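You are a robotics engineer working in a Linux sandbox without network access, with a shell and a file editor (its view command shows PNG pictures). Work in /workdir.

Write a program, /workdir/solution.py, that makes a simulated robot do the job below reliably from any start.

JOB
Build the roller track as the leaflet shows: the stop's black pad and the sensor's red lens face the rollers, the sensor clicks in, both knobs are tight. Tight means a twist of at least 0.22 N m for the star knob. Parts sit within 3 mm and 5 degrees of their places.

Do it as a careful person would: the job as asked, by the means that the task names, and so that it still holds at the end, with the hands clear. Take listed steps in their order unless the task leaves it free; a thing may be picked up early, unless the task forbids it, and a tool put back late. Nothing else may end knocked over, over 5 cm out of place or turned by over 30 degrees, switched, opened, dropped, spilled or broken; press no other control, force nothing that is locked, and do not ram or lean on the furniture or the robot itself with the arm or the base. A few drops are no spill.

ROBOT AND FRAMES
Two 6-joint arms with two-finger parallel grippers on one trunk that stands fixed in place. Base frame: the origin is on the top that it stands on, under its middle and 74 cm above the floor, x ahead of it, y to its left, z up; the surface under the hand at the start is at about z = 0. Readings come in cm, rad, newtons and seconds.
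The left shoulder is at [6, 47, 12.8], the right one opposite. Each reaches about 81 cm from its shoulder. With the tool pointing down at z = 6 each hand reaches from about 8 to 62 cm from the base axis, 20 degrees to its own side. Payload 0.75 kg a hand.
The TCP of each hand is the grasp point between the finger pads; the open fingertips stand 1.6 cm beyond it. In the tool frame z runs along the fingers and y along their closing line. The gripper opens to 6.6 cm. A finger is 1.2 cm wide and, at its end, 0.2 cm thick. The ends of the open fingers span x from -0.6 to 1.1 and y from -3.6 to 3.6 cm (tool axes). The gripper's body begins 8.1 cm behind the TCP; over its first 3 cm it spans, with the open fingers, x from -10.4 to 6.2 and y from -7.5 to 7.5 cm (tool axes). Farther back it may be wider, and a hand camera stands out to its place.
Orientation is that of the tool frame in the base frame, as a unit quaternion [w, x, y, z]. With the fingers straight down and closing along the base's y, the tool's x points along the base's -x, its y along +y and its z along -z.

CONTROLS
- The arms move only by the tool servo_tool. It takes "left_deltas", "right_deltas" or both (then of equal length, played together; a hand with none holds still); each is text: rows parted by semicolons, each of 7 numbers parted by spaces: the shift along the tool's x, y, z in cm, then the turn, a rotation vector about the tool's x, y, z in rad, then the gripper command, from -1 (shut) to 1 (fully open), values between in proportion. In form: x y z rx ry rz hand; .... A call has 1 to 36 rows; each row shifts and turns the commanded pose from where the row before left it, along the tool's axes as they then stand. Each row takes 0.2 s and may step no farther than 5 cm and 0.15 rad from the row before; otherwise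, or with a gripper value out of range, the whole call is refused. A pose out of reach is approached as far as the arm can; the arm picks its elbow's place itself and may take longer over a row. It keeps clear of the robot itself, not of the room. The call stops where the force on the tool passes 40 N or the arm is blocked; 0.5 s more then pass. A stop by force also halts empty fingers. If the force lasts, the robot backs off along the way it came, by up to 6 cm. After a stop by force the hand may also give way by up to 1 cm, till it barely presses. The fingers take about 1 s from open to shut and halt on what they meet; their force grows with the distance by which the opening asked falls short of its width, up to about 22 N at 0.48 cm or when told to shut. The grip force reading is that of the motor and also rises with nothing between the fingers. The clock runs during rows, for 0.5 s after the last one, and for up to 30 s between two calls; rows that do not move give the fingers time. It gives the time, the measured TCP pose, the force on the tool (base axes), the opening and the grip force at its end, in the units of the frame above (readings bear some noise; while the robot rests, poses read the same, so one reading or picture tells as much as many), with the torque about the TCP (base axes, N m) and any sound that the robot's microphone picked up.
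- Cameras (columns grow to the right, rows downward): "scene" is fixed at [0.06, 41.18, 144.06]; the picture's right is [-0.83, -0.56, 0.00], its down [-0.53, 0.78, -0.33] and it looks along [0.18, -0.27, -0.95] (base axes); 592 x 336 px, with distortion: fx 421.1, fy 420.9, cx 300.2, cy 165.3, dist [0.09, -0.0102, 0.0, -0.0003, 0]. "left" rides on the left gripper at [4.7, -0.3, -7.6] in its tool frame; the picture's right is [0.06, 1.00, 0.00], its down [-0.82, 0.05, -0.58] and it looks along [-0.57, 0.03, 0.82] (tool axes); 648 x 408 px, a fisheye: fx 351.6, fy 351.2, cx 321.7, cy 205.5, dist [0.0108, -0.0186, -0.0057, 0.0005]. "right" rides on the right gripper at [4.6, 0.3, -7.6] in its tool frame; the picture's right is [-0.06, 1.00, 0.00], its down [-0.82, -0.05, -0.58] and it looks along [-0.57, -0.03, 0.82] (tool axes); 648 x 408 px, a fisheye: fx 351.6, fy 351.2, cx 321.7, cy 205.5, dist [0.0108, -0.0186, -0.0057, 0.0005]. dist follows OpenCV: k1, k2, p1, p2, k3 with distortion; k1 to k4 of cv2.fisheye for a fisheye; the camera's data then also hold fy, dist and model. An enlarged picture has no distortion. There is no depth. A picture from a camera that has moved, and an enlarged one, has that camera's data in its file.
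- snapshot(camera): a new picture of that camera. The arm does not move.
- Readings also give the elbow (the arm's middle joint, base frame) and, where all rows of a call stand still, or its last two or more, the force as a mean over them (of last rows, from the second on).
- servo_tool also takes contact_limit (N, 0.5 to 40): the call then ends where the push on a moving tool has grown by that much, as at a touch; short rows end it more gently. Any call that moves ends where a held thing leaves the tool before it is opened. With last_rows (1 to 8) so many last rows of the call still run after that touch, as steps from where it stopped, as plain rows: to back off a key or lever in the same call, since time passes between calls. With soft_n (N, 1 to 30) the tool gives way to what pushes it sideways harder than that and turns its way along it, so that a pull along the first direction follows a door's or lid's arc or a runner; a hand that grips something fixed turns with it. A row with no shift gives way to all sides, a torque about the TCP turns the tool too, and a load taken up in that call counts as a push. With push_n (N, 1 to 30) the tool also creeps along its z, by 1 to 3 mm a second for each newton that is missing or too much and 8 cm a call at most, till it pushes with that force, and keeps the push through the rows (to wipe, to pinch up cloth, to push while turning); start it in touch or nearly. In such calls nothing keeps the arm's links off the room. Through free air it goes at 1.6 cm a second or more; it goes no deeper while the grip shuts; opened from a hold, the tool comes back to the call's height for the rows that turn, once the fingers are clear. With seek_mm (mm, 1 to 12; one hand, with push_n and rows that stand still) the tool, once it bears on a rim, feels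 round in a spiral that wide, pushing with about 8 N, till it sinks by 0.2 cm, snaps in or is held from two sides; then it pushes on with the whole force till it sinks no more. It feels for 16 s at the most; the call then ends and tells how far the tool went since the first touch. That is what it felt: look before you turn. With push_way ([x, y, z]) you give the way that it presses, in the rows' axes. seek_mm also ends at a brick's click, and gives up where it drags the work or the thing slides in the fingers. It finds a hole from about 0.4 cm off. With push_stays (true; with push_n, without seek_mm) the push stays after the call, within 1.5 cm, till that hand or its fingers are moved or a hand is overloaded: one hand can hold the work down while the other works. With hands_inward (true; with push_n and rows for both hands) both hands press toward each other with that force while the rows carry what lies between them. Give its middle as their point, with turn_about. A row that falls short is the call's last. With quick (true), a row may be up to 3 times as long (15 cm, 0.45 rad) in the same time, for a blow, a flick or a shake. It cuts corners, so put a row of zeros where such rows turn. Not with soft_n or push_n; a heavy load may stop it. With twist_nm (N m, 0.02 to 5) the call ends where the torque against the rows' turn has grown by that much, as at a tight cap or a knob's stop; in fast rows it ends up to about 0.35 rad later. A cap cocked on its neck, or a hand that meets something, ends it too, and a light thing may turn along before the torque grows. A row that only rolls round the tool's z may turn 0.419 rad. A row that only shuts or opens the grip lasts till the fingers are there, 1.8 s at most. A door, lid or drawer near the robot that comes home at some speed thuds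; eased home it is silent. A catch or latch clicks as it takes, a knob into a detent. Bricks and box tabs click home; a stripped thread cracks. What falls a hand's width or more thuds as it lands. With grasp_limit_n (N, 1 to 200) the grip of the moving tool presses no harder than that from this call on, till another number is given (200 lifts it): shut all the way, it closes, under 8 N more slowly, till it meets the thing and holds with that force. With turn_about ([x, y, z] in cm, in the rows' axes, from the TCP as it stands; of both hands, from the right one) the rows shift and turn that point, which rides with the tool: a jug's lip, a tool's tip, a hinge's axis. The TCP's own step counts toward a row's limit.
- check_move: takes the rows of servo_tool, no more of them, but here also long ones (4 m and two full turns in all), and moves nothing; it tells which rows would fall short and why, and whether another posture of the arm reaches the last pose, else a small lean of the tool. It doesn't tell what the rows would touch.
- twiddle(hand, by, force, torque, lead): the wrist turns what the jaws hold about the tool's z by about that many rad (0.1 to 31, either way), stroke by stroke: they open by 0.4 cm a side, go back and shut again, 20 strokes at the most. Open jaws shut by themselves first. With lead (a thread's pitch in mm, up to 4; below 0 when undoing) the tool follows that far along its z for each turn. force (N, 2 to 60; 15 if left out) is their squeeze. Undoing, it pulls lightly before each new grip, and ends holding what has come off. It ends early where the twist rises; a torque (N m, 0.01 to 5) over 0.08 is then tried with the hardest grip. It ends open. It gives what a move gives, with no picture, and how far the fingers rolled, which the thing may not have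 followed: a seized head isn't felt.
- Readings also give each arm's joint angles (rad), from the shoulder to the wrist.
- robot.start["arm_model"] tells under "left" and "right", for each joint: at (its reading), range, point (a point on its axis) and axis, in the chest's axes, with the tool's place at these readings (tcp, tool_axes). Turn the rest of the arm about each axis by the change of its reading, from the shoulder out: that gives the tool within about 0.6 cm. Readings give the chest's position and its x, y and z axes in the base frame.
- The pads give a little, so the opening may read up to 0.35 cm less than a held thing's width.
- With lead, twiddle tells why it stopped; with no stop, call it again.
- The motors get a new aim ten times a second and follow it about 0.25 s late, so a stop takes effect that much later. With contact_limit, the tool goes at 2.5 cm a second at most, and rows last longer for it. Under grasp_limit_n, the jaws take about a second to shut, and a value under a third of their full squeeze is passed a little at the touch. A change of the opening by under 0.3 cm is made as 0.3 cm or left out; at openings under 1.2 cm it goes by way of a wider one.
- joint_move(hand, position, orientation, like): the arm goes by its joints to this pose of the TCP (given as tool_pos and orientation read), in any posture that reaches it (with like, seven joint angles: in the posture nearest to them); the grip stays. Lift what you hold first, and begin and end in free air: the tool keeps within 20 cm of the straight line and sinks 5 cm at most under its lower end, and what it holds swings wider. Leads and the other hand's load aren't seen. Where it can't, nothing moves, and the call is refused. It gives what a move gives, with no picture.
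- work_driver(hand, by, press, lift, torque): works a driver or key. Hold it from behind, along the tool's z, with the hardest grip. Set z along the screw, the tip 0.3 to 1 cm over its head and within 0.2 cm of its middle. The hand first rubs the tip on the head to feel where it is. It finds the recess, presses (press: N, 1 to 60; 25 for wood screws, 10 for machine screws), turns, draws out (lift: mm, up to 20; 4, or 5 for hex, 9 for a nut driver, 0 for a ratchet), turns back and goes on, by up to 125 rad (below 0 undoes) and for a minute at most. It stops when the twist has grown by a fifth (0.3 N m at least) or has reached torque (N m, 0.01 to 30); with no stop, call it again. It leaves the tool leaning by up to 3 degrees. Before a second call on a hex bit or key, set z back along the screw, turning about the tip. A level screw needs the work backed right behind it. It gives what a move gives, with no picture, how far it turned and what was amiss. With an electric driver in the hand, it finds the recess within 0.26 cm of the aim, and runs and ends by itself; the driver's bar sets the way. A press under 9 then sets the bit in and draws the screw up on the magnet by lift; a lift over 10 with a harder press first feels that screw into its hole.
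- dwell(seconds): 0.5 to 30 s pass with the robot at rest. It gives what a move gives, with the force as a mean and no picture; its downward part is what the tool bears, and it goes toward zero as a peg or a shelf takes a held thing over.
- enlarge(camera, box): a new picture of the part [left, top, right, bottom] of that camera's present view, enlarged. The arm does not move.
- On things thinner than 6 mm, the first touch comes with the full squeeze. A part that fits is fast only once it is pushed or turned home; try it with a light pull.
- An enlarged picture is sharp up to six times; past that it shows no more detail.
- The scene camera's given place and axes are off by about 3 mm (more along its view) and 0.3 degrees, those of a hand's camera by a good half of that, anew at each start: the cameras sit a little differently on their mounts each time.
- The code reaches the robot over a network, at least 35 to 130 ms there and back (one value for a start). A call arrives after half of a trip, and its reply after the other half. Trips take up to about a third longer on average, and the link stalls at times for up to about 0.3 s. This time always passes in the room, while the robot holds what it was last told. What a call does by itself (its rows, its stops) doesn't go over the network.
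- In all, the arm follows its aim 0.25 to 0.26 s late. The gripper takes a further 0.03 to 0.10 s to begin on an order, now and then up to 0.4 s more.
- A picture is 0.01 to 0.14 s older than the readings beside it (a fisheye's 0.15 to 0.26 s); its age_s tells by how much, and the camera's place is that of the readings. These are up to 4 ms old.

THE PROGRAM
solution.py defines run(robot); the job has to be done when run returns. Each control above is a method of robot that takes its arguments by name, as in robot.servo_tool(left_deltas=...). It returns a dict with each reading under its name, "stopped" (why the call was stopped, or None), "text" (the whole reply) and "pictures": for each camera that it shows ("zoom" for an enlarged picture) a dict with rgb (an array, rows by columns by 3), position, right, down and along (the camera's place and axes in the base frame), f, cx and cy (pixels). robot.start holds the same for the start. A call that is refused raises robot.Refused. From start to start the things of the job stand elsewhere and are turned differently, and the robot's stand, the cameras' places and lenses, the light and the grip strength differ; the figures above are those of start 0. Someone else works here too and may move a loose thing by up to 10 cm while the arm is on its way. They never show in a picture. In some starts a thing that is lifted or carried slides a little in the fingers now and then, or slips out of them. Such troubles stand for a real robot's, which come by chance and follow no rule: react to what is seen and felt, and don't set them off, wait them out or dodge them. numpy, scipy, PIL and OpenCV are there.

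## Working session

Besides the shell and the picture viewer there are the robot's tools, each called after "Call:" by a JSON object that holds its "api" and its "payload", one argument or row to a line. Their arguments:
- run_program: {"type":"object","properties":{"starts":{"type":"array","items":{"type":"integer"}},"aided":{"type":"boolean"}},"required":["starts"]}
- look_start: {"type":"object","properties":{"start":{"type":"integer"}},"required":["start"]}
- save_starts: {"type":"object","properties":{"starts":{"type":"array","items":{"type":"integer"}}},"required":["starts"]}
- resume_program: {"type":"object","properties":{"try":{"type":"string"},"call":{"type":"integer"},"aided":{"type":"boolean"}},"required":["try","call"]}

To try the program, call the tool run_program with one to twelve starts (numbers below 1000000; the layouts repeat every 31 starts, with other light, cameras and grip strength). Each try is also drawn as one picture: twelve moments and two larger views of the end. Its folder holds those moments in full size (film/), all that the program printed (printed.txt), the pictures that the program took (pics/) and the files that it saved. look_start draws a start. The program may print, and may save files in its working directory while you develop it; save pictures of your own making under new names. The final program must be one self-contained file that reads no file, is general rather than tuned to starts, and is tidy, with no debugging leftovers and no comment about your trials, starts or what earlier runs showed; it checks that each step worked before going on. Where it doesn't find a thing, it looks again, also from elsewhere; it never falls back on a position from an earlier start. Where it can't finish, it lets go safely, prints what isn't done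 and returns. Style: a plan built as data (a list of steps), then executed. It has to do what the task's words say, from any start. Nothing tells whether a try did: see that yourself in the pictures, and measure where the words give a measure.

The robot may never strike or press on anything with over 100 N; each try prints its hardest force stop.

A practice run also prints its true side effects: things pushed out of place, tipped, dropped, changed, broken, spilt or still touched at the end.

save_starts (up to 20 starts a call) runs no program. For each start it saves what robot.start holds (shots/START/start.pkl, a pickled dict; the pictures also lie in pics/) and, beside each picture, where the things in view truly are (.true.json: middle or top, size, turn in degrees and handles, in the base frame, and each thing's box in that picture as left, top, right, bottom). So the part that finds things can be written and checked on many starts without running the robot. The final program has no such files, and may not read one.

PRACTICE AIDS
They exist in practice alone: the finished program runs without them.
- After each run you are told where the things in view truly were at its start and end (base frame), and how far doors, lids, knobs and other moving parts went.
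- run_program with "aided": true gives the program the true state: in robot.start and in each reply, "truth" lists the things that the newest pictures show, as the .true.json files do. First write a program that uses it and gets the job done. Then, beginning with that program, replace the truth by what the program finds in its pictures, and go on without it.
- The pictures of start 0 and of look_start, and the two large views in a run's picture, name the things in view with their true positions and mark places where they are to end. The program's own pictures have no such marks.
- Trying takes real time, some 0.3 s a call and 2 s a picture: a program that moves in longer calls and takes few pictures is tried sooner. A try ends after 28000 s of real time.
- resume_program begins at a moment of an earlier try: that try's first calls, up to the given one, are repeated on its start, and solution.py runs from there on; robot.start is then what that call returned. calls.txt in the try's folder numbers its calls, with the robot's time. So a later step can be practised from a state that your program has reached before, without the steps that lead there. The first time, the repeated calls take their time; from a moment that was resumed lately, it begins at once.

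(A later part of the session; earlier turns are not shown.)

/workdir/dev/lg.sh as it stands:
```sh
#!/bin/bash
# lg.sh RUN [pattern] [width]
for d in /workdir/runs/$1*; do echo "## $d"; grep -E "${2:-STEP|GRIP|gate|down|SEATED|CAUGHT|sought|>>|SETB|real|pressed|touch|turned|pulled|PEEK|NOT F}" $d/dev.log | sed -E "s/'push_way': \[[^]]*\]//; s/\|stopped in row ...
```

Call:
{"api": "run_program", "payload": {
  "starts": [156,158,161,163,165,167,168,170],
  "aided": true
}}

```text
start 156: the program ran to its end; ended at 2126 s after 1113 calls; force stops 0; side effects: none; picture: runs/034_start156/film.png
truly, at the start (base frame, cm): track frame middle [27.0, 3.8, 3.2], turned -3.0 degrees; steel roller middle [34.8, 34.6, 2.2], turned -89.0 degrees; steel roller middle [36.0, -18.1, 2.2], turned -89.0 degrees; steel roller middle [35.1, 23.4, 2.2], turned -89.0 degrees; steel roller middle [36.1, -29.3, 2.2], turned -89.0 degrees; brake roller middle [35.0, 29.0, 2.2], turned -89.0 degrees; brake roller middle [36.0, -23.7, 2.2], turned -89.0 degrees; end stop middle [40.6, -46.9, 2.5], turned -171.0 degrees; guide rail middle [54.6, 44.0, 0.8], turned -7.0 degrees; guide rail middle [51.9, -15.6, 0.8], turned 93.0 degrees; star knob middle [53.7, 33.6, 1.3], turned -86.0 degrees; star knob middle [53.2, 25.2, 1.3], turned 102.0 degrees; photo sensor middle [61.9, -34.9, 1.0], turned 66.0 degrees; roller cradle middle [36.0, -23.7, 1.3], turned -89.0 degrees; roller cradle middle [35.0, 28.9, 1.3], turned -89.0 degrees; leaflet middle [68.7, 5.3, 13.3], turned -92.0 degrees
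truly, at the end (base frame, cm): track frame middle [27.0, 3.8, 3.2], turned -3.0 degrees; steel roller middle [22.4, 2.5, 3.4], turned 177.0 degrees; steel roller middle [17.7, 2.9, 3.4], turned -3.0 degrees; steel roller middle [13.2, 3.0, 3.4], turned 177.0 degrees; steel roller middle [26.9, 2.4, 3.4], turned -3.0 degrees; brake roller middle [36.1, 1.8, 3.4], turned 177.0 degrees; brake roller middle [31.6, 2.2, 3.4], turned -3.0 degrees; end stop middle [40.7, 1.7, 3.9], turned -3.0 degrees; guide rail middle [25.3, 13.8, 4.9], turned -3.0 degrees; guide rail middle [24.0, -8.9, 4.9], turned -3.0 degrees; star knob middle [24.0, -8.9, 6.9], turned -157.0 degrees; star knob middle [25.3, 13.8, 6.9], turned 86.0 degrees; photo sensor middle [39.1, 16.1, 4.3], turned -3.0 degrees; roller cradle middle [34.9, 29.1, 1.3], turned -88.0 degrees; roller cradle middle [36.0, -23.7, 1.3], turned -89.0 degrees
end stop in its slot: dropped
end stop in its slot: the end stop has slipped out
end stop in its slot: the left arm was stopped: out of reach
guide rail 1 on its pins: the guide rail has been moved
guide rail 1 on its pins: dropped
guide rail 1 on its pins: dropped
guide rail 1 on its pins: the guide rail does not go in
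guide rail 1 on its pins: dropped
guide rail 1 on its pins: the guide rail has been moved
guide rail 1 on its pins: the guide rail is not where it was
guide rail 1 on its pins: dropped
guide rail 2 on its pins: dropped
The roller track is built.

start 158: the program ran to its end; ended at 1420 s after 801 calls; force stops 0; side effects: none; picture: runs/034_start158/film.png
truly, at the start (base frame, cm): track frame middle [33.4, 2.1, 3.2], turned -91.0 degrees; steel roller middle [36.9, 36.5, 2.2], turned -96.0 degrees; steel roller middle [31.7, -19.2, 2.2], turned -88.0 degrees; steel roller middle [35.8, 25.3, 2.2], turned -96.0 degrees; steel roller middle [32.1, -30.4, 2.2], turned -88.0 degrees; brake roller middle [36.4, 30.9, 2.2], turned -96.0 degrees; brake roller middle [31.9, -24.8, 2.2], turned -88.0 degrees; end stop middle [34.6, -47.3, 2.5], turned -83.0 degrees; guide rail middle [54.3, 26.2, 0.8], turned -85.0 degrees; guide rail middle [54.5, -7.2, 0.8], turned -95.0 degrees; star knob middle [37.5, 51.8, 1.3], turned -20.0 degrees; star knob middle [62.7, 37.5, 1.3], turned 93.0 degrees; photo sensor middle [56.3, -29.4, 1.0], turned 133.0 degrees; roller cradle middle [31.9, -24.9, 1.3], turned -88.0 degrees; roller cradle middle [36.3, 30.9, 1.3], turned -96.0 degrees; leaflet middle [68.7, -2.6, 13.3], turned -92.0 degrees
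truly, at the end (base frame, cm): track frame middle [33.4, 2.1, 3.2], turned -91.0 degrees; steel roller middle [32.1, 11.3, 3.4], turned -91.0 degrees; steel roller middle [32.0, 6.7, 3.4], turned 89.0 degrees; steel roller middle [32.2, 15.9, 3.4], turned -91.0 degrees; steel roller middle [31.9, 2.0, 3.4], turned 89.0 degrees; brake roller middle [31.8, -7.1, 3.4], turned 89.0 degrees; brake roller middle [31.9, -2.5, 3.4], turned -91.0 degrees; end stop middle [31.8, -11.7, 3.9], turned -91.0 degrees; guide rail middle [20.6, 4.5, 4.9], turned -91.0 degrees; guide rail middle [43.5, 4.2, 4.9], turned -91.0 degrees; star knob middle [20.6, 4.6, 6.9], turned -127.0 degrees; star knob middle [43.4, 4.2, 6.9], turned -36.0 degrees; photo sensor middle [46.2, -9.6, 4.3], turned -91.0 degrees; roller cradle middle [36.3, 30.9, 1.3], turned -96.0 degrees; roller cradle middle [31.9, -24.9, 1.3], turned -88.0 degrees
brake roller in slot 5: dropped
sensor clicked in: dropped
sensor clicked in: dropped
sensor clicked in: dropped
The roller track is built.

start 161: the program ran to its end; ended at 1865 s after 961 calls; force stops 0; side effects: none; picture: runs/034_start161/film.png
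truly, at the start (base frame, cm): track frame middle [29.2, 8.7, 3.2], turned -10.0 degrees; steel roller middle [36.5, 43.8, 2.2], turned -96.0 degrees; steel roller middle [30.5, -13.4, 2.2], turned -93.0 degrees; steel roller middle [35.4, 32.6, 2.2], turned -96.0 degrees; steel roller middle [29.8, -24.6, 2.2], turned -93.0 degrees; brake roller middle [36.0, 38.2, 2.2], turned -96.0 degrees; brake roller middle [30.2, -19.0, 2.2], turned -93.0 degrees; end stop middle [27.5, -34.6, 2.5], turned -92.0 degrees; guide rail middle [52.5, 34.4, 0.8], turned 92.0 degrees; guide rail middle [52.3, 0.5, 0.8], turned -97.0 degrees; star knob middle [42.5, 51.2, 1.3], turned -10.0 degrees; star knob middle [59.4, 41.3, 1.3], turned -104.0 degrees; photo sensor middle [51.2, -36.5, 1.0], turned 14.0 degrees; roller cradle middle [30.2, -19.0, 1.3], turned -93.0 degrees; roller cradle middle [36.0, 38.1, 1.3], turned -96.0 degrees; leaflet middle [67.0, 11.9, 13.3], turned -92.0 degrees
truly, at the end (base frame, cm): track frame middle [29.2, 8.7, 3.2], turned -10.0 degrees; steel roller middle [28.9, 7.3, 3.4], turned 170.0 degrees; steel roller middle [15.4, 9.8, 3.4], turned 170.0 degrees; steel roller middle [19.9, 8.9, 3.4], turned 170.0 degrees; steel roller middle [24.4, 8.2, 3.4], turned -10.0 degrees; brake roller middle [38.0, 5.6, 3.4], turned 170.0 degrees; brake roller middle [33.5, 6.6, 3.4], turned -10.0 degrees; end stop middle [42.6, 4.9, 3.9], turned -10.0 degrees; guide rail middle [28.8, 19.0, 4.9], turned -10.0 degrees; guide rail middle [24.7, -3.5, 4.9], turned -10.0 degrees; star knob middle [28.7, 18.9, 6.9], turned -163.0 degrees; star knob middle [24.7, -3.5, 6.9], turned -164.0 degrees; photo sensor middle [42.7, 19.5, 4.3], turned -11.0 degrees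; roller cradle middle [36.0, 38.3, 1.3], turned -96.0 degrees; roller cradle middle [30.2, -19.0, 1.3], turned -93.0 degrees
sensor clicked in: dropped
sensor clicked in: dropped
sensor clicked in: dropped
guide rail 1 on its pins: dropped
guide rail 2 on its pins: dropped
guide rail 2 on its pins: dropped
guide rail 2 on its pins: dropped
guide rail 2 on its pins: dropped
guide rail 2 on its pins: dropped
The roller track is built.

start 163: the program ran to its end; ended at 3879 s after 1781 calls; force stops 1, the hardest at 40 N; side effects: none; picture: runs/034_start163/film.png
truly, at the start (base frame, cm): track frame middle [35.6, 3.7, 3.2], turned -88.0 degrees; steel roller middle [31.6, 37.4, 2.2], turned -87.0 degrees; steel roller middle [24.5, -22.5, 2.2], turned -91.0 degrees; steel roller middle [32.1, 26.2, 2.2], turned -87.0 degrees; steel roller middle [24.4, -33.7, 2.2], turned -91.0 degrees; brake roller middle [31.9, 31.8, 2.2], turned -87.0 degrees; brake roller middle [24.5, -28.1, 2.2], turned -91.0 degrees; end stop middle [41.6, -48.2, 2.5], turned -68.0 degrees; guide rail middle [53.4, 23.8, 0.8], turned -93.0 degrees; guide rail middle [54.0, -6.5, 0.8], turned -95.0 degrees; star knob middle [21.5, 45.5, 1.3], turned -108.0 degrees; star knob middle [43.5, 50.5, 1.3], turned -91.0 degrees; photo sensor middle [61.4, -27.5, 1.0], turned -147.0 degrees; roller cradle middle [24.5, -28.2, 1.3], turned -91.0 degrees; roller cradle middle [31.9, 31.7, 1.3], turned -87.0 degrees; leaflet middle [68.4, 6.1, 13.3], turned -91.0 degrees
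truly, at the end (base frame, cm): track frame middle [35.7, 3.6, 3.2], turned -89.0 degrees; steel roller middle [34.0, 12.7, 3.4], turned -89.0 degrees; steel roller middle [34.2, 8.2, 3.4], turned 91.0 degrees; steel roller middle [33.9, 17.4, 3.4], turned -89.0 degrees; steel roller middle [34.3, 3.6, 3.4], turned 91.0 degrees; brake roller middle [34.5, -5.7, 3.4], turned 91.0 degrees; brake roller middle [34.3, -1.1, 3.4], turned -89.0 degrees; end stop middle [34.5, -10.3, 3.9], turned -89.0 degrees; guide rail middle [45.6, 6.2, 4.9], turned 91.0 degrees; guide rail middle [22.8, 5.6, 4.9], turned -89.0 degrees; star knob middle [45.6, 6.1, 6.9], turned -92.0 degrees; star knob middle [22.8, 5.6, 6.9], turned -63.0 degrees; photo sensor middle [49.0, -7.5, 4.3], turned -88.0 degrees; roller cradle middle [31.9, 31.9, 1.3], turned -87.0 degrees; roller cradle middle [24.5, -28.2, 1.3], turned -91.0 degrees
brake roller in slot 6: dropped
brake roller in slot 6: dropped
guide rail 1 on its pins: dropped
guide rail 1 on its pins: dropped
guide rail 2 on its pins: dropped
star knob 1 tight: dropped
star knob 1 tight: the star knob is not where it was
star knob 1 tight: the star knob is not where it was
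star knob 1 tight: dropped
The roller track is built.

start 165: the program ran to its end; ended at 1341 s after 795 calls; force stops 0; side effects: none; picture: runs/034_start165/film.png
truly, at the start (base frame, cm): track frame middle [34.5, 3.9, 3.2], turned -94.0 degrees; steel roller middle [30.0, 37.1, 2.2], turned -93.0 degrees; steel roller middle [27.0, -19.7, 2.2], turned -96.0 degrees; steel roller middle [29.3, 26.0, 2.2], turned -93.0 degrees; steel roller middle [25.8, -30.8, 2.2], turned -96.0 degrees; brake roller middle [29.6, 31.6, 2.2], turned -93.0 degrees; brake roller middle [26.4, -25.3, 2.2], turned -96.0 degrees; end stop middle [46.5, -39.7, 2.5], turned 169.0 degrees; guide rail middle [55.4, 27.4, 0.8], turned 90.0 degrees; guide rail middle [55.3, -7.1, 0.8], turned -88.0 degrees; star knob middle [52.3, 45.5, 1.3], turned -76.0 degrees; star knob middle [26.2, 53.5, 1.3], turned -8.0 degrees; photo sensor middle [49.3, -19.8, 1.0], turned -137.0 degrees; roller cradle middle [26.4, -25.3, 1.3], turned -96.0 degrees; roller cradle middle [29.6, 31.5, 1.3], turned -93.0 degrees; leaflet middle [69.3, 3.4, 13.3], turned -91.0 degrees
truly, at the end (base frame, cm): track frame middle [34.4, 3.9, 3.2], turned -94.0 degrees; steel roller middle [33.7, 13.1, 3.4], turned -94.0 degrees; steel roller middle [33.3, 8.5, 3.4], turned -94.0 degrees; steel roller middle [34.0, 17.7, 3.4], turned -94.0 degrees; steel roller middle [33.1, 4.0, 3.4], turned -94.0 degrees; brake roller middle [32.3, -5.2, 3.4], turned 86.0 degrees; brake roller middle [32.6, -0.6, 3.4], turned -94.0 degrees; end stop middle [32.1, -9.8, 3.9], turned -94.0 degrees; guide rail middle [21.8, 7.0, 4.9], turned -94.0 degrees; guide rail middle [44.6, 5.4, 4.9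], turned -94.0 degrees; star knob middle [44.5, 5.5, 6.9], turned 140.0 degrees; star knob middle [21.8, 7.0, 6.9], turned -98.0 degrees; photo sensor middle [46.6, -8.4, 4.3], turned -93.0 degrees; roller cradle middle [29.6, 31.5, 1.3], turned -94.0 degrees; roller cradle middle [26.3, -25.3, 1.3], turned -97.0 degrees
end stop in its slot: dropped
end stop in its slot: dropped
sensor clicked in: dropped
The roller track is built.

start 167: the program ran to its end; ended at 1400 s after 803 calls; force stops 0; side effects: none; picture: runs/034_start167/film.png
truly, at the start (base frame, cm): track frame middle [26.1, -8.4, 3.2], turned -5.0 degrees; steel roller middle [27.9, 26.9, 2.2], turned -86.0 degrees; steel roller middle [32.4, -29.7, 2.2], turned -82.0 degrees; steel roller middle [28.7, 15.8, 2.2], turned -86.0 degrees; steel roller middle [34.0, -40.8, 2.2], turned -82.0 degrees; brake roller middle [28.3, 21.4, 2.2], turned -86.0 degrees; brake roller middle [33.2, -35.3, 2.2], turned -82.0 degrees; end stop middle [30.0, -51.0, 2.5], turned -74.0 degrees; guide rail middle [51.2, 11.7, 0.8], turned -73.0 degrees; guide rail middle [55.7, -19.2, 0.8], turned -88.0 degrees; star knob middle [25.0, 40.6, 1.3], turned 118.0 degrees; star knob middle [43.8, 34.4, 1.3], turned 25.0 degrees; photo sensor middle [53.7, -43.6, 1.0], turned 22.0 degrees; roller cradle middle [33.2, -35.3, 1.3], turned -82.0 degrees; roller cradle middle [28.3, 21.3, 1.3], turned -86.0 degrees
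truly, at the end (base frame, cm): track frame middle [26.0, -8.7, 3.2], turned -4.0 degrees; steel roller middle [25.9, -10.2, 3.4], turned 176.0 degrees; steel roller middle [12.2, -9.1, 3.4], turned -4.0 degrees; steel roller middle [16.8, -9.4, 3.4], turned -4.0 degrees; steel roller middle [21.4, -9.7, 3.4], turned -4.0 degrees; brake roller middle [35.1, -10.8, 3.4], turned -4.0 degrees; brake roller middle [30.5, -10.5, 3.4], turned -4.0 degrees; end stop middle [39.8, -11.0, 3.9], turned -4.0 degrees; guide rail middle [24.5, 1.4, 4.9], turned 176.0 degrees; guide rail middle [22.9, -21.3, 4.9], turned 176.0 degrees; star knob middle [22.9, -21.3, 6.9], turned 111.0 degrees; star knob middle [24.5, 1.4, 6.9], turned -69.0 degrees; photo sensor middle [38.3, 3.4, 4.3], turned -4.0 degrees; roller cradle middle [33.2, -35.3, 1.3], turned -82.0 degrees; roller cradle middle [28.3, 21.2, 1.3], turned -86.0 degrees
guide rail 2 on its pins: dropped
The roller track is built.

start 168: the program ran to its end; ended at 1601 s after 889 calls; force stops 0; side effects: none; picture: runs/034_start168/film.png
truly, at the start (base frame, cm): track frame middle [28.2, -3.0, 3.2], turned -174.0 degrees; steel roller middle [33.0, 31.4, 2.2], turned -96.0 degrees; steel roller middle [29.0, -24.8, 2.2], turned -94.0 degrees; steel roller middle [31.8, 20.3, 2.2], turned -96.0 degrees; steel roller middle [28.3, -36.0, 2.2], turned -94.0 degrees; brake roller middle [32.4, 25.9, 2.2], turned -96.0 degrees; brake roller middle [28.7, -30.4, 2.2], turned -94.0 degrees; end stop middle [40.7, -54.0, 2.5], turned -121.0 degrees; guide rail middle [53.9, 23.7, 0.8], turned -80.0 degrees; guide rail middle [52.0, -6.2, 0.8], turned -78.0 degrees; star knob middle [43.2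, 47.4, 1.3], turned -120.0 degrees; star knob middle [28.5, 47.2, 1.3], turned -37.0 degrees; photo sensor middle [64.3, -31.1, 1.0], turned -50.0 degrees; roller cradle middle [28.7, -30.5, 1.3], turned -94.0 degrees; roller cradle middle [32.4, 25.8, 1.3], turned -96.0 degrees; leaflet middle [69.3, -3.3, 13.3], turned -89.0 degrees
truly, at the end (base frame, cm): track frame middle [28.1, -3.1, 3.2], turned -174.0 degrees; steel roller middle [32.5, -1.1, 3.4], turned -174.0 degrees; steel roller middle [37.0, -0.6, 3.4], turned 6.0 degrees; steel roller middle [41.6, -0.3, 3.4], turned -174.0 degrees; steel roller middle [28.0, -1.7, 3.4], turned 6.0 degrees; brake roller middle [18.8, -2.7, 3.4], turned -174.0 degrees; brake roller middle [23.4, -2.2, 3.4], turned 6.0 degrees; end stop middle [14.2, -3.0, 3.9], turned -174.0 degrees; guide rail middle [29.1, 9.9, 4.9], turned -174.0 degrees; guide rail middle [31.4, -12.8, 4.9], turned 6.0 degrees; star knob middle [29.0, 9.9, 6.9], turned -129.0 degrees; star knob middle [31.4, -12.8, 6.9], turned -179.0 degrees; photo sensor middle [18.1, -17.2, 4.3], turned -174.0 degrees; roller cradle middle [28.7, -30.5, 1.3], turned -94.0 degrees; roller cradle middle [32.4, 25.8, 1.3], turned -96.0 degrees
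sensor clicked in: dropped
sensor clicked in: no way is seen to bring the sensor to its place
sensor clicked in: dropped
guide rail 1 on its pins: dropped
star knob 2 tight: dropped
star knob 2 tight: dropped
The roller track is built.

start 170: the program ran to its end; ended at 2022 s after 1064 calls; force stops 0; side effects: none; picture: runs/034_start170/film.png
truly, at the start (base frame, cm): track frame middle [23.4, -5.2, 3.2], turned -91.0 degrees; steel roller middle [26.6, 30.7, 2.2], turned -95.0 degrees; steel roller middle [35.7, -27.8, 2.2], turned -93.0 degrees; steel roller middle [25.7, 19.5, 2.2], turned -95.0 degrees; steel roller middle [35.1, -39.0, 2.2], turned -93.0 degrees; brake roller middle [26.2, 25.1, 2.2], turned -95.0 degrees; brake roller middle [35.4, -33.4, 2.2], turned -93.0 degrees; end stop middle [29.7, -56.1, 2.5], turned -19.0 degrees; guide rail middle [56.0, 29.4, 0.8], turned -112.0 degrees; guide rail middle [59.7, -48.0, 0.8], turned -81.0 degrees; star knob middle [19.8, 41.0, 1.3], turned -73.0 degrees; star knob middle [40.3, 38.0, 1.3], turned -1.0 degrees; photo sensor middle [45.3, -50.1, 1.0], turned -90.0 degrees; roller cradle middle [35.4, -33.5, 1.3], turned -93.0 degrees; roller cradle middle [26.2, 25.1, 1.3], turned -95.0 degrees
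truly, at the end (base frame, cm): track frame middle [23.4, -5.2, 3.2], turned -92.0 degrees; steel roller middle [22.2, 4.0, 3.4], turned 88.0 degrees; steel roller middle [22.1, -0.5, 3.4], turned -92.0 degrees; steel roller middle [22.2, 8.6, 3.4], turned -92.0 degrees; steel roller middle [21.9, -5.2, 3.4], turned 89.0 degrees; brake roller middle [21.7, -14.4, 3.4], turned 89.0 degrees; brake roller middle [21.8, -9.7, 3.4], turned -92.0 degrees; end stop middle [21.7, -19.0, 3.9], turned -91.0 degrees; guide rail middle [33.4, -3.1, 4.9], turned -92.0 degrees; guide rail middle [10.6, -2.6, 4.9], turned -91.0 degrees; star knob middle [10.6, -2.6, 6.9], turned 173.0 degrees; star knob middle [33.4, -3.2, 6.9], turned -48.0 degrees; photo sensor middle [36.0, -17.0, 4.3], turned -92.0 degrees; roller cradle middle [35.4, -33.5, 1.3], turned -93.0 degrees; roller cradle middle [26.2, 25.1, 1.3], turned -94.0 degrees
steel roller in slot 1: dropped
steel roller in slot 2: the steel roller has slipped out
steel roller in slot 2: dropped
brake roller in slot 6: dropped
sensor clicked in: the sensor is not where it was
sensor clicked in: dropped
sensor clicked in: dropped
sensor clicked in: dropped
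sensor clicked in: dropped
guide rail 2 on its pins: the guide rail has slipped out
star knob 2 tight: dropped
The roller track is built.
```

```bash
cd /workdir && grep -c CRASH runs/034_*/dev.log | tr '\n' ' '; for r in 163 156; do bash dev/lg.sh 034_start$r 'SETB|CAUGHT|STRAY|NOT F|DROP|>> servo.*(force|N)' 230; done
```

```text
runs/034_start156/dev.log:0 runs/034_start158/dev.log:0 runs/034_start161/dev.log:0 runs/034_start163/dev.log:0 runs/034_start165/dev.log:0 runs/034_start167/dev.log:0 runs/034_start168/dev.log:0 runs/034_start170/dev.log:0 ## /workdir/runs/034_start163
234|371 DROP brake roller [32.88 28.79 12.28] in frame [-22.57   0.59  12.3 ]
236|374 SETBACK dropped
267|434 DROP brake roller [37.65  5.5  13.16] in frame [ 0.89  4.46 13.17]
269|437 SETBACK dropped
447|730 CAUGHT
476|771   >> servo_tool {} None heard: snap
501|806 DROP guide rail [45.57  2.86 11.07] in frame [ 3.92 12.19 11.12]
503|808 SETBACK dropped
555|911 DROP guide rail [15.41  0.29  7.8 ] in frame [  5.26 -17.98   7.79]
557|914 SETBACK dropped
623|1044 DROP guide rail [12.99  0.12 10.04] in frame [  5.27 -20.42  10.11]
625|1047 SETBACK dropped
694|1185 DROP star knob [45.87 48.46  7.54] in frame [-41.79  14.16   7.65]
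696|1188 SETBACK dropped
715|1260 STRAY star knob 0.00 -> 0.76, -29.4 -> 10.8
753|1351 SETBACK the star knob is not where it was
755|1356   >> servo_tool {} stopped in row 5 (left hand): the force on the tool passed its limit at 40 N (the readings are from after the stop) stops so far: 1, the hardest at 40 N
756|1357   >> servo_tool {} None stops so far: 1, the hardest at 40 N
758|1362   >> servo_tool {} None stops so far: 1, the hardest at 40 N
759|1367   >> servo_tool {} None stops so far: 1, the hardest at 40 N
763|1375   >> servo_tool {} None stops so far: 1, the hardest at 40 N
767|1386   >> servo_tool {} None stops so far: 1, the hardest at 40 N
773|1399   >> servo_tool {} None stops so far: 1, the hardest at 40 N
774|1401   >> servo_tool {} None stops so far: 1, the hardest at 40 N
779|1409   >> servo_tool {} None stops so far: 1, the hardest at 40 N
786|1419   >> servo_tool {} None stops so far: 1, the hardest at 40 N
787|1423   >> servo_tool {} None stops so far: 1, the hardest at 40 N
796|1439   >> servo_tool {} None stops so far: 1, the hardest at 40 N
797|1443   >> servo_tool {} None stops so far: 1, the hardest at 40 N
804|1455   >> servo_tool {} None stops so far: 1, the hardest at 40 N
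805|1459   >> servo_tool {} None stops so far: 1, the hardest at 40 N
813|1475   >> servo_tool {} None stops so far: 1, the hardest at 40 N
814|1479   >> servo_tool {} None stops so far: 1, the hardest at 40 N
822|1490   >> servo_tool {} None stops so far: 1, the hardest at 40 N
823|1493   >> servo_tool {} None stops so far: 1, the hardest at 40 N
831|1505   >> servo_tool {} None stops so far: 1, the hardest at 40 N
832|1511   >> servo_tool {} None stops so far: 1, the hardest at 40 N
839|1523   >> servo_tool {} None stops so far: 1, the hardest at 40 N
840|1529   >> servo_tool {} None stops so far: 1, the hardest at 40 N
849|1546   >> servo_tool {} None stops so far: 1, the hardest at 40 N
850|1550   >> servo_tool {} None stops so far: 1, the hardest at 40 N
859|1562   >> servo_tool {} None stops so far: 1, the hardest at 40 N
860|1566   >> servo_tool {} None stops so far: 1, the hardest at 40 N
868|1578   >> servo_tool {} None stops so far: 1, the hardest at 40 N
872|1590   >> servo_tool {} None stops so far: 1, the hardest at 40 N
875|1614   >> servo_tool {} None stops so far: 1, the hardest at 40 N
878|1624   >> servo_tool {} None stops so far: 1, the hardest at 40 N
879|1630   >> servo_tool {} None stops so far: 1, the hardest at 40 N
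882|1640   >> servo_tool {} None stops so far: 1, the hardest at 40 N
883|1647   >> servo_tool {} None stops so far: 1, the hardest at 40 N
890|1665   >> servo_tool {} None stops so far: 1, the hardest at 40 N
891|1672   >> servo_tool {} None stops so far: 1, the hardest at 40 N
900|1687   >> servo_tool {} None stops so far: 1, the hardest at 40 N
901|1692   >> servo_tool {} None stops so far: 1, the hardest at 40 N
902|1697   >> servo_tool {} None stops so far: 1, the hardest at 40 N
908|1710   >> servo_tool {} None stops so far: 1, the hardest at 40 N
909|1714   >> servo_tool {} None stops so far: 1, the hardest at 40 N
910|1718   >> servo_tool {} None stops so far: 1, the hardest at 40 N
920|1740   >> servo_tool {} None stops so far: 1, the hardest at 40 N
923|1770   >> servo_tool {} None stops so far: 1, the hardest at 40 N
926|1780   >> servo_tool {} None stops so far: 1, the hardest at 40 N
927|1786   >> servo_tool {} None stops so far: 1, the hardest at 40 N
930|1796   >> servo_tool {} None stops so far: 1, the hardest at 40 N
931|1802   >> servo_tool {} None stops so far: 1, the hardest at 40 N
938|1818   >> servo_tool {} None stops so far: 1, the hardest at 40 N
939|1824   >> servo_tool {} None stops so far: 1, the hardest at 40 N
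948|1841   >> servo_tool {} None stops so far: 1, the hardest at 40 N
949|1845   >> servo_tool {} None stops so far: 1, the hardest at 40 N
950|1850   >> servo_tool {} None stops so far: 1, the hardest at 40 N
955|1868   >> servo_tool {} None stops so far: 1, the hardest at 40 N
966|1890   >> servo_tool {} None stops so far: 1, the hardest at 40 N
967|1896   >> servo_tool {} None stops so far: 1, the hardest at 40 N
970|1920   >> servo_tool {} None stops so far: 1, the hardest at 40 N
973|1930   >> servo_tool {} None stops so far: 1, the hardest at 40 N
974|1937   >> servo_tool {} None stops so far: 1, the hardest at 40 N
977|1946   >> servo_tool {} None stops so far: 1, the hardest at 40 N
978|1953   >> servo_tool {} None stops so far: 1, the hardest at 40 N
984|1970   >> servo_tool {} None stops so far: 1, the hardest at 40 N
985|1977   >> servo_tool {} None stops so far: 1, the hardest at 40 N
994|1989   >> servo_tool {} None stops so far: 1, the hardest at 40 N
995|1994   >> servo_tool {} None stops so far: 1, the hardest at 40 N
996|1999   >> servo_tool {} None stops so far: 1, the hardest at 40 N
1001|2011   >> servo_tool {} None stops so far: 1, the hardest at 40 N
1002|2016   >> servo_tool {} None stops so far: 1, the hardest at 40 N
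1003|2020   >> servo_tool {} None stops so far: 1, the hardest at 40 N
1007|2032   >> servo_tool {} None stops so far: 1, the hardest at 40 N
1010|2057   >> servo_tool {} None stops so far: 1, the hardest at 40 N
1013|2064   >> servo_tool {} None stops so far: 1, the hardest at 40 N
1014|2070   >> servo_tool {} None stops so far: 1, the hardest at 40 N
1017|2080   >> servo_tool {} None stops so far: 1, the hardest at 40 N
1018|2086   >> servo_tool {} None stops so far: 1, the hardest at 40 N
1021|2091   >> servo_tool {} None stops so far: 1, the hardest at 40 N
1024|2094   >> servo_tool {} None stops so far: 1, the hardest at 40 N
1025|2096   >> servo_tool {} None stops so far: 1, the hardest at 40 N
1027|2097 SETBACK the star knob is not where it was
1028|2099   >> servo_tool {} None stops so far: 1, the hardest at 40 N
1029|2106   >> servo_tool {} None stops so far: 1, the hardest at 40 N
1035|2116   >> servo_tool {} None stops so far: 1, the hardest at 40 N
1039|2127   >> servo_tool {} None stops so far: 1, the hardest at 40 N
1047|2141   >> servo_tool {} None stops so far: 1, the hardest at 40 N
1052|2149   >> servo_tool {} None stops so far: 1, the hardest at 40 N
1058|2158   >> servo_tool {} None stops so far: 1, the hardest at 40 N
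1059|2162   >> servo_tool {} None stops so far: 1, the hardest at 40 N
1068|2174   >> servo_tool {} None stops so far: 1, the hardest at 40 N
1069|2179   >> servo_tool {} None stops so far: 1, the hardest at 40 N
1076|2189   >> servo_tool {} None stops so far: 1, the hardest at 40 N
1077|2194   >> servo_tool {} None stops so far: 1, the hardest at 40 N
1086|2207   >> servo_tool {} None stops so far: 1, the hardest at 40 N
1087|2210   >> servo_tool {} None stops so far: 1, the hardest at 40 N
1095|2220   >> servo_tool {} None stops so far: 1, the hardest at 40 N
1096|2224   >> servo_tool {} None stops so far: 1, the hardest at 40 N
1105|2234   >> servo_tool {} None stops so far: 1, the hardest at 40 N
1106|2240   >> servo_tool {} None stops so far: 1, the hardest at 40 N
1114|2252   >> servo_tool {} None stops so far: 1, the hardest at 40 N
1115|2257   >> servo_tool {} None stops so far: 1, the hardest at 40 N
1125|2272   >> servo_tool {} None stops so far: 1, the hardest at 40 N
1126|2276   >> servo_tool {} None stops so far: 1, the hardest at 40 N
1136|2288   >> servo_tool {} None stops so far: 1, the hardest at 40 N
1137|2292   >> servo_tool {} None stops so far: 1, the hardest at 40 N
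1145|2304   >> servo_tool {} None stops so far: 1, the hardest at 40 N
1149|2315   >> servo_tool {} None stops so far: 1, the hardest at 40 N
1152|2334   >> servo_tool {} None stops so far: 1, the hardest at 40 N
1155|2343   >> servo_tool {} None stops so far: 1, the hardest at 40 N
1156|2349   >> servo_tool {} None stops so far: 1, the hardest at 40 N
1159|2358   >> servo_tool {} None stops so far: 1, the hardest at 40 N
1160|2365   >> servo_tool {} None stops so far: 1, the hardest at 40 N
1166|2380   >> servo_tool {} None stops so far: 1, the hardest at 40 N
1167|2387   >> servo_tool {} None stops so far: 1, the hardest at 40 N
1176|2400   >> servo_tool {} None stops so far: 1, the hardest at 40 N
1177|2405   >> servo_tool {} None stops so far: 1, the hardest at 40 N
1178|2410   >> servo_tool {} None stops so far: 1, the hardest at 40 N
1185|2423   >> servo_tool {} None stops so far: 1, the hardest at 40 N
1186|2428   >> servo_tool {} None stops so far: 1, the hardest at 40 N
1187|2432   >> servo_tool {} None stops so far: 1, the hardest at 40 N
1196|2452   >> servo_tool {} None stops so far: 1, the hardest at 40 N
1199|2477   >> servo_tool {} None stops so far: 1, the hardest at 40 N
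1202|2486   >> servo_tool {} None stops so far: 1, the hardest at 40 N
1203|2493   >> servo_tool {} None stops so far: 1, the hardest at 40 N
1206|2502   >> servo_tool {} None stops so far: 1, the hardest at 40 N
1207|2509   >> servo_tool {} None stops so far: 1, the hardest at 40 N
1213|2522   >> servo_tool {} None stops so far: 1, the hardest at 40 N
1214|2529   >> servo_tool {} None stops so far: 1, the hardest at 40 N
1223|2541   >> servo_tool {} None stops so far: 1, the hardest at 40 N
1224|2546   >> servo_tool {} None stops so far: 1, the hardest at 40 N
1225|2550   >> servo_tool {} None stops so far: 1, the hardest at 40 N
1232|2565   >> servo_tool {} None stops so far: 1, the hardest at 40 N
1242|2585   >> servo_tool {} None stops so far: 1, the hardest at 40 N
1243|2590   >> servo_tool {} None stops so far: 1, the hardest at 40 N
1246|2615   >> servo_tool {} None stops so far: 1, the hardest at 40 N
1249|2624   >> servo_tool {} None stops so far: 1, the hardest at 40 N
1250|2630   >> servo_tool {} None stops so far: 1, the hardest at 40 N
1253|2639   >> servo_tool {} None stops so far: 1, the hardest at 40 N
1254|2646   >> servo_tool {} None stops so far: 1, the hardest at 40 N
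1260|2661   >> servo_tool {} None stops so far: 1, the hardest at 40 N
1261|2668   >> servo_tool {} None stops so far: 1, the hardest at 40 N
1270|2679   >> servo_tool {} None stops so far: 1, the hardest at 40 N
1271|2684   >> servo_tool {} None stops so far: 1, the hardest at 40 N
1272|2689   >> servo_tool {} None stops so far: 1, the hardest at 40 N
1278|2700   >> servo_tool {} None stops so far: 1, the hardest at 40 N
1279|2705   >> servo_tool {} None stops so far: 1, the hardest at 40 N
1280|2710   >> servo_tool {} None stops so far: 1, the hardest at 40 N
1289|2728   >> servo_tool {} None stops so far: 1, the hardest at 40 N
1292|2748   >> servo_tool {} None stops so far: 1, the hardest at 40 N
1295|2756   >> servo_tool {} None stops so far: 1, the hardest at 40 N
1296|2762   >> servo_tool {} None stops so far: 1, the hardest at 40 N
1299|2771   >> servo_tool {} None stops so far: 1, the hardest at 40 N
1300|2778   >> servo_tool {} None stops so far: 1, the hardest at 40 N
1306|2793   >> servo_tool {} None stops so far: 1, the hardest at 40 N
1307|2800   >> servo_tool {} None stops so far: 1, the hardest at 40 N
1316|2811   >> servo_tool {} None stops so far: 1, the hardest at 40 N
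1317|2816   >> servo_tool {} None stops so far: 1, the hardest at 40 N
1318|2821   >> servo_tool {} None stops so far: 1, the hardest at 40 N
1323|2834   >> servo_tool {} None stops so far: 1, the hardest at 40 N
1330|2853   >> servo_tool {} None stops so far: 1, the hardest at 40 N
1331|2858   >> servo_tool {} None stops so far: 1, the hardest at 40 N
1334|2883   >> servo_tool {} None stops so far: 1, the hardest at 40 N
1337|2892   >> servo_tool {} None stops so far: 1, the hardest at 40 N
1338|2899   >> servo_tool {} None stops so far: 1, the hardest at 40 N
1341|2908   >> servo_tool {} None stops so far: 1, the hardest at 40 N
1342|2915   >> servo_tool {} None stops so far: 1, the hardest at 40 N
1348|2929   >> servo_tool {} None stops so far: 1, the hardest at 40 N
1349|2935   >> servo_tool {} None stops so far: 1, the hardest at 40 N
1358|2949   >> servo_tool {} None stops so far: 1, the hardest at 40 N
1359|2954   >> servo_tool {} None stops so far: 1, the hardest at 40 N
1360|2959   >> servo_tool {} None stops so far: 1, the hardest at 40 N
1367|2973   >> servo_tool {} None stops so far: 1, the hardest at 40 N
1368|2977   >> servo_tool {} None stops so far: 1, the hardest at 40 N
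1369|2981   >> servo_tool {} None stops so far: 1, the hardest at 40 N
1380|3003   >> servo_tool {} None stops so far: 1, the hardest at 40 N
1383|3029   >> servo_tool {} None stops so far: 1, the hardest at 40 N
1386|3038   >> servo_tool {} None stops so far: 1, the hardest at 40 N
1387|3045   >> servo_tool {} None stops so far: 1, the hardest at 40 N
1390|3054   >> servo_tool {} None stops so far: 1, the hardest at 40 N
1391|3061   >> servo_tool {} None stops so far: 1, the hardest at 40 N
1397|3075   >> servo_tool {} None stops so far: 1, the hardest at 40 N
1398|3082   >> servo_tool {} None stops so far: 1, the hardest at 40 N
1405|3096   >> servo_tool {} None stops so far: 1, the hardest at 40 N
1406|3100   >> servo_tool {} None stops so far: 1, the hardest at 40 N
1407|3105   >> servo_tool {} None stops so far: 1, the hardest at 40 N
1414|3118   >> servo_tool {} None stops so far: 1, the hardest at 40 N
1423|3139   >> servo_tool {} None stops so far: 1, the hardest at 40 N
1424|3144   >> servo_tool {} None stops so far: 1, the hardest at 40 N
1427|3170   >> servo_tool {} None stops so far: 1, the hardest at 40 N
1430|3178   >> servo_tool {} None stops so far: 1, the hardest at 40 N
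1431|3185   >> servo_tool {} None stops so far: 1, the hardest at 40 N
1434|3194   >> servo_tool {} None stops so far: 1, the hardest at 40 N
1435|3201   >> servo_tool {} None stops so far: 1, the hardest at 40 N
1441|3215   >> servo_tool {} None stops so far: 1, the hardest at 40 N
1442|3222   >> servo_tool {} None stops so far: 1, the hardest at 40 N
1446|3234   >> servo_tool {} None stops so far: 1, the hardest at 40 N
1449|3259   >> servo_tool {} None stops so far: 1, the hardest at 40 N
1452|3267   >> servo_tool {} None stops so far: 1, the hardest at 40 N
1453|3274   >> servo_tool {} None stops so far: 1, the hardest at 40 N
< truncated lines 215-254 >
... None stops so far: 1, the hardest at 40 N
1530|3459   >> servo_tool {} None stops so far: 1, the hardest at 40 N
1533|3462   >> servo_tool {} None stops so far: 1, the hardest at 40 N
1536|3465   >> servo_tool {} None stops so far: 1, the hardest at 40 N
1537|3467   >> servo_tool {} None stops so far: 1, the hardest at 40 N
1538|3468   >> servo_tool {} None stops so far: 1, the hardest at 40 N
1539|3476   >> servo_tool {} None stops so far: 1, the hardest at 40 N
1540|3477   >> servo_tool {} None stops so far: 1, the hardest at 40 N
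1545|3484   >> servo_tool {} None stops so far: 1, the hardest at 40 N
1546|3485   >> servo_tool {} None stops so far: 1, the hardest at 40 N
1547|3486   >> servo_tool {} None stops so far: 1, the hardest at 40 N
1548|3487   >> servo_tool {} None stops so far: 1, the hardest at 40 N
1549|3488   >> servo_tool {} None stops so far: 1, the hardest at 40 N
1550|3489   >> servo_tool {} None stops so far: 1, the hardest at 40 N
1551|3490   >> servo_tool {} None stops so far: 1, the hardest at 40 N
1552|3491   >> servo_tool {} None stops so far: 1, the hardest at 40 N
1553|3498   >> servo_tool {} None stops so far: 1, the hardest at 40 N
1554|3499   >> servo_tool {} None stops so far: 1, the hardest at 40 N
1555|3500   >> servo_tool {} None stops so far: 1, the hardest at 40 N
1556|3501   >> servo_tool {} None stops so far: 1, the hardest at 40 N
1557|3504   >> servo_tool {} None stops so far: 1, the hardest at 40 N
1560|3507   >> servo_tool {} None stops so far: 1, the hardest at 40 N
1561|3508   >> servo_tool {} None stops so far: 1, the hardest at 40 N
1562|3509   >> servo_tool {} None stops so far: 1, the hardest at 40 N
1563|3511   >> servo_tool {} None stops so far: 1, the hardest at 40 N
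1564|3514   >> servo_tool {'twist_nm': 0.15} None stops so far: 1, the hardest at 40 N
1565|3515   >> servo_tool {} None stops so far: 1, the hardest at 40 N
1566|3518   >> servo_tool {} None stops so far: 1, the hardest at 40 N
1569|3521   >> servo_tool {} None stops so far: 1, the hardest at 40 N
1570|3522   >> servo_tool {} None stops so far: 1, the hardest at 40 N
1571|3523   >> servo_tool {} None stops so far: 1, the hardest at 40 N
1572|3524   >> servo_tool {} None stops so far: 1, the hardest at 40 N
1573|3529   >> servo_tool {'twist_nm': 0.15} None stops so far: 1, the hardest at 40 N
1574|3530   >> servo_tool {} None stops so far: 1, the hardest at 40 N
1575|3533   >> servo_tool {} None stops so far: 1, the hardest at 40 N
1578|3536   >> servo_tool {} None stops so far: 1, the hardest at 40 N
1579|3537   >> servo_tool {} None stops so far: 1, the hardest at 40 N
1580|3538   >> servo_tool {} None stops so far: 1, the hardest at 40 N
1581|3539   >> servo_tool {} None stops so far: 1, the hardest at 40 N
1582|3544   >> servo_tool {'twist_nm': 0.15} None stops so far: 1, the hardest at 40 N
1583|3545   >> servo_tool {} None stops so far: 1, the hardest at 40 N
1584|3548   >> servo_tool {} None stops so far: 1, the hardest at 40 N
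1587|3551   >> servo_tool {} None stops so far: 1, the hardest at 40 N
1588|3552   >> servo_tool {} None stops so far: 1, the hardest at 40 N
1589|3553   >> servo_tool {} None stops so far: 1, the hardest at 40 N
1590|3554   >> servo_tool {} None stops so far: 1, the hardest at 40 N
1591|3559   >> servo_tool {'twist_nm': 0.15} None stops so far: 1, the hardest at 40 N
1592|3560   >> servo_tool {} None stops so far: 1, the hardest at 40 N
1593|3563   >> servo_tool {} None stops so far: 1, the hardest at 40 N
1596|3566   >> servo_tool {} None stops so far: 1, the hardest at 40 N
1597|3567   >> servo_tool {} None stops so far: 1, the hardest at 40 N
1598|3568   >> servo_tool {} None stops so far: 1, the hardest at 40 N
1599|3569   >> servo_tool {} None stops so far: 1, the hardest at 40 N
1600|3572   >> servo_tool {'twist_nm': 0.15} None stops so far: 1, the hardest at 40 N
1601|3574   >> servo_tool {} None stops so far: 1, the hardest at 40 N
1602|3577   >> servo_tool {} None stops so far: 1, the hardest at 40 N
1605|3580   >> servo_tool {} None stops so far: 1, the hardest at 40 N
1606|3581   >> servo_tool {} None stops so far: 1, the hardest at 40 N
1607|3582   >> servo_tool {} None stops so far: 1, the hardest at 40 N
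1608|3583   >> servo_tool {} None stops so far: 1, the hardest at 40 N
1609|3587   >> servo_tool {'twist_nm': 0.15} None stops so far: 1, the hardest at 40 N
1610|3588   >> servo_tool {} None stops so far: 1, the hardest at 40 N
1611|3591   >> servo_tool {} None stops so far: 1, the hardest at 40 N
1614|3595   >> servo_tool {} None stops so far: 1, the hardest at 40 N
1615|3596   >> servo_tool {} None stops so far: 1, the hardest at 40 N
1616|3597   >> servo_tool {} None stops so far: 1, the hardest at 40 N
1617|3598   >> servo_tool {} None stops so far: 1, the hardest at 40 N
1618|3610   >> servo_tool {'twist_nm': 0.15} None stops so far: 1, the hardest at 40 N
1619|3611   >> servo_tool {} None stops so far: 1, the hardest at 40 N
1620|3614   >> servo_tool {} None stops so far: 1, the hardest at 40 N
1623|3618   >> servo_tool {} None stops so far: 1, the hardest at 40 N
1624|3619   >> servo_tool {} None stops so far: 1, the hardest at 40 N
1625|3620   >> servo_tool {} None stops so far: 1, the hardest at 40 N
1626|3621   >> servo_tool {} None stops so far: 1, the hardest at 40 N
1627|3622   >> servo_tool {'twist_nm': 0.15} stopped in row 3 (left hand): the torque grew by the amount asked stops so far: 1, the hardest at 40 N
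1628|3623   >> servo_tool {} None stops so far: 1, the hardest at 40 N
1629|3624   >> servo_tool {} None stops so far: 1, the hardest at 40 N
1630|3626   >> servo_tool {} None stops so far: 1, the hardest at 40 N
1631|3627   >> servo_tool {} None stops so far: 1, the hardest at 40 N
1632|3628   >> servo_tool {} None stops so far: 1, the hardest at 40 N
1633|3629   >> servo_tool {} None stops so far: 1, the hardest at 40 N
1634|3630   >> servo_tool {} None stops so far: 1, the hardest at 40 N
1635|3632   >> servo_tool {} None stops so far: 1, the hardest at 40 N
1636|3633   >> servo_tool {} None stops so far: 1, the hardest at 40 N
1637|3634   >> servo_tool {} None stops so far: 1, the hardest at 40 N
1638|3635   >> servo_tool {} None stops so far: 1, the hardest at 40 N
1639|3636   >> servo_tool {} None stops so far: 1, the hardest at 40 N
1640|3638   >> servo_tool {} None stops so far: 1, the hardest at 40 N
1641|3639   >> servo_tool {} None stops so far: 1, the hardest at 40 N
1642|3640   >> servo_tool {} None stops so far: 1, the hardest at 40 N
1643|3642   >> servo_tool {} None stops so far: 1, the hardest at 40 N
1645|3644   >> servo_tool {} None stops so far: 1, the hardest at 40 N
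1650|3654   >> servo_tool {} None stops so far: 1, the hardest at 40 N
1651|3660   >> servo_tool {} None stops so far: 1, the hardest at 40 N
1654|3663   >> servo_tool {} None stops so far: 1, the hardest at 40 N
1655|3664   >> servo_tool {} None stops so far: 1, the hardest at 40 N
1658|3668   >> servo_tool {} None stops so far: 1, the hardest at 40 N
1659|3669   >> servo_tool {} None stops so far: 1, the hardest at 40 N
1660|3670   >> servo_tool {} None stops so far: 1, the hardest at 40 N
1663|3674   >> servo_tool {} None stops so far: 1, the hardest at 40 N
1664|3675   >> servo_tool {} None stops so far: 1, the hardest at 40 N
1665|3676   >> servo_tool {} None stops so far: 1, the hardest at 40 N
1666|3686   >> servo_tool {} None stops so far: 1, the hardest at 40 N
1671|3698   >> servo_tool {} None stops so far: 1, the hardest at 40 N
1672|3700   >> servo_tool {} None stops so far: 1, the hardest at 40 N
1673|3701   >> servo_tool {} None stops so far: 1, the hardest at 40 N
1674|3702   >> servo_tool {} None stops so far: 1, the hardest at 40 N
1675|3704   >> servo_tool {} None stops so far: 1, the hardest at 40 N
1676|3705   >> servo_tool {} None stops so far: 1, the hardest at 40 N
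1677|3711   >> servo_tool {} None stops so far: 1, the hardest at 40 N
1678|3718   >> servo_tool {} None stops so far: 1, the hardest at 40 N
1681|3720   >> servo_tool {} None stops so far: 1, the hardest at 40 N
1682|3722   >> servo_tool {} None stops so far: 1, the hardest at 40 N
1685|3725   >> servo_tool {} None stops so far: 1, the hardest at 40 N
1686|3726   >> servo_tool {} None stops so far: 1, the hardest at 40 N
1687|3727   >> servo_tool {} None stops so far: 1, the hardest at 40 N
1690|3729   >> servo_tool {} None stops so far: 1, the hardest at 40 N
1691|3731   >> servo_tool {} None stops so far: 1, the hardest at 40 N
1692|3733   >> servo_tool {} None stops so far: 1, the hardest at 40 N
1693|3741   >> servo_tool {} None stops so far: 1, the hardest at 40 N
1694|3742   >> servo_tool {} None stops so far: 1, the hardest at 40 N
1699|3745   >> servo_tool {} None stops so far: 1, the hardest at 40 N
1700|3746   >> servo_tool {} None stops so far: 1, the hardest at 40 N
1701|3747   >> servo_tool {} None stops so far: 1, the hardest at 40 N
1702|3749   >> servo_tool {} None stops so far: 1, the hardest at 40 N
1703|3755   >> servo_tool {} None stops so far: 1, the hardest at 40 N
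1704|3757   >> servo_tool {} None stops so far: 1, the hardest at 40 N
1705|3758   >> servo_tool {} None stops so far: 1, the hardest at 40 N
1706|3759   >> servo_tool {} None stops so far: 1, the hardest at 40 N
1707|3762   >> servo_tool {} None stops so far: 1, the hardest at 40 N
1710|3764   >> servo_tool {} None stops so far: 1, the hardest at 40 N
1711|3766   >> servo_tool {} None stops so far: 1, the hardest at 40 N
1712|3766   >> servo_tool {} None stops so far: 1, the hardest at 40 N
1713|3768   >> servo_tool {} None stops so far: 1, the hardest at 40 N
1714|3773   >> servo_tool {'twist_nm': 0.15} None stops so far: 1, the hardest at 40 N
1715|3774   >> servo_tool {} None stops so far: 1, the hardest at 40 N
1716|3777   >> servo_tool {} None stops so far: 1, the hardest at 40 N
1719|3780   >> servo_tool {} None stops so far: 1, the hardest at 40 N
1720|3785   >> servo_tool {'twist_nm': 0.15} None stops so far: 1, the hardest at 40 N
1721|3786   >> servo_tool {} None stops so far: 1, the hardest at 40 N
1722|3789   >> servo_tool {} None stops so far: 1, the hardest at 40 N
1725|3791   >> servo_tool {} None stops so far: 1, the hardest at 40 N
1726|3792   >> servo_tool {} None stops so far: 1, the hardest at 40 N
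1727|3793   >> servo_tool {} None stops so far: 1, the hardest at 40 N
1728|3795   >> servo_tool {} None stops so far: 1, the hardest at 40 N
1729|3798   >> servo_tool {'twist_nm': 0.15} None stops so far: 1, the hardest at 40 N
1730|3799   >> servo_tool {} None stops so far: 1, the hardest at 40 N
1731|3802   >> servo_tool {} None stops so far: 1, the hardest at 40 N
1734|3805   >> servo_tool {} None stops so far: 1, the hardest at 40 N
1735|3806   >> servo_tool {} None stops so far: 1, the hardest at 40 N
1736|3807   >> servo_tool {} None stops so far: 1, the hardest at 40 N
1737|3811   >> servo_tool {'twist_nm': 0.15} None stops so far: 1, the hardest at 40 N
1738|3812   >> servo_tool {} None stops so far: 1, the hardest at 40 N
1739|3815   >> servo_tool {} None stops so far: 1, the hardest at 40 N
1742|3817   >> servo_tool {} None stops so far: 1, the hardest at 40 N
1743|3818   >> servo_tool {} None stops so far: 1, the hardest at 40 N
1744|3820   >> servo_tool {} None stops so far: 1, the hardest at 40 N
1745|3824   >> servo_tool {'twist_nm': 0.15} None stops so far: 1, the hardest at 40 N
1746|3825   >> servo_tool {} None stops so far: 1, the hardest at 40 N
1747|3828   >> servo_tool {} None stops so far: 1, the hardest at 40 N
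1750|3831   >> servo_tool {} None stops so far: 1, the hardest at 40 N
1751|3832   >> servo_tool {} None stops so far: 1, the hardest at 40 N
1752|3833   >> servo_tool {} None stops so far: 1, the hardest at 40 N
1753|3834   >> servo_tool {} None stops so far: 1, the hardest at 40 N
1754|3838   >> servo_tool {'twist_nm': 0.15} None stops so far: 1, the hardest at 40 N
1755|3839   >> servo_tool {} None stops so far: 1, the hardest at 40 N
1756|3842   >> servo_tool {} None stops so far: 1, the hardest at 40 N
1759|3844   >> servo_tool {} None stops so far: 1, the hardest at 40 N
1760|3845   >> servo_tool {} None stops so far: 1, the hardest at 40 N
1761|3846   >> servo_tool {} None stops so far: 1, the hardest at 40 N
1762|3848   >> servo_tool {} None stops so far: 1, the hardest at 40 N
1763|3855   >> servo_tool {'twist_nm': 0.15} stopped in row 31 (left hand): the torque grew by the amount asked stops so far: 1, the hardest at 40 N
1764|3856   >> servo_tool {} None stops so far: 1, the hardest at 40 N
1765|3858   >> servo_tool {} None stops so far: 1, the hardest at 40 N
1766|3859   >> servo_tool {} None stops so far: 1, the hardest at 40 N
1767|3860   >> servo_tool {} None stops so far: 1, the hardest at 40 N
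1768|3861   >> servo_tool {} None stops so far: 1, the hardest at 40 N
1769|3862   >> servo_tool {} None stops so far: 1, the hardest at 40 N
1770|3864   >> servo_tool {} None stops so far: 1, the hardest at 40 N
1771|3865   >> servo_tool {} None stops so far: 1, the hardest at 40 N
1772|3866   >> servo_tool {} None stops so far: 1, the hardest at 40 N
1773|3868   >> servo_tool {} None stops so far: 1, the hardest at 40 N
1774|3869   >> servo_tool {} None stops so far: 1, the hardest at 40 N
1776|3871   >> servo_tool {} None stops so far: 1, the hardest at 40 N
1781|3880   >> servo_tool {} None stops so far: 1, the hardest at 40 N
## /workdir/runs/034_start156
175|306 CAUGHT
262|446 DROP end stop [ 40.93 -46.53   2.61] in frame [ 18.63 -48.09   2.54]
264|449 SETBACK dropped
266|455 SETBACK the end stop has slipped out
327|573   >> servo_tool {} None left hand out of reach, approached as far as the arm can: row 1 (row 1: the arm is stretched; short by 1.1 cm and 0.017 rad)
327|573 SETBACK the left arm was stopped: out of reach
436|766   >> servo_tool {} None heard: snap
479|854 STRAY guide rail 0.00 -> 0.96, -68.8 -> 55.8
479|854 SETBACK the guide rail has been moved
497|893 DROP guide rail [29.46 10.   14.13] in frame [ 4.04  7.74 14.19]
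499|897 SETBACK dropped
528|958 DROP guide rail [27.99 11.2  10.13] in frame [ 2.53  8.85 10.18]
530|962 SETBACK dropped
575|1042 CAUGHT
577|1045 CAUGHT
578|1062   >> servo_tool {'push_n': 8, , 'seek_mm': 4} None the left tool went since the first touch: [-0.04, 0.15, -0.17]
578|1062 SETBACK the guide rail does not go in
583|1072 DROP guide rail [23.02 17.29 11.82] in frame [-2.73 14.64 11.86]
585|1075 SETBACK dropped
623|1173 STRAY guide rail 0.47 -> 0.85, 184.0 -> 223.7
623|1173 SETBACK the guide rail has been moved
632|1190 SETBACK the guide rail is not where it was
712|1378 DROP guide rail [ 13.92 -20.81   5.91] in frame [ -9.77 -23.89   5.92]
714|1380 SETBACK dropped
803|1547 DROP guide rail [48.65 20.98 17.13] in frame [22.64 19.71 17.21]
804|1548   >> servo_tool {} None heard: thud
805|1549 SETBACK dropped
881|1680 STRAY guide rail 0.79 -> 0.93, 828.3 -> 928.8
```

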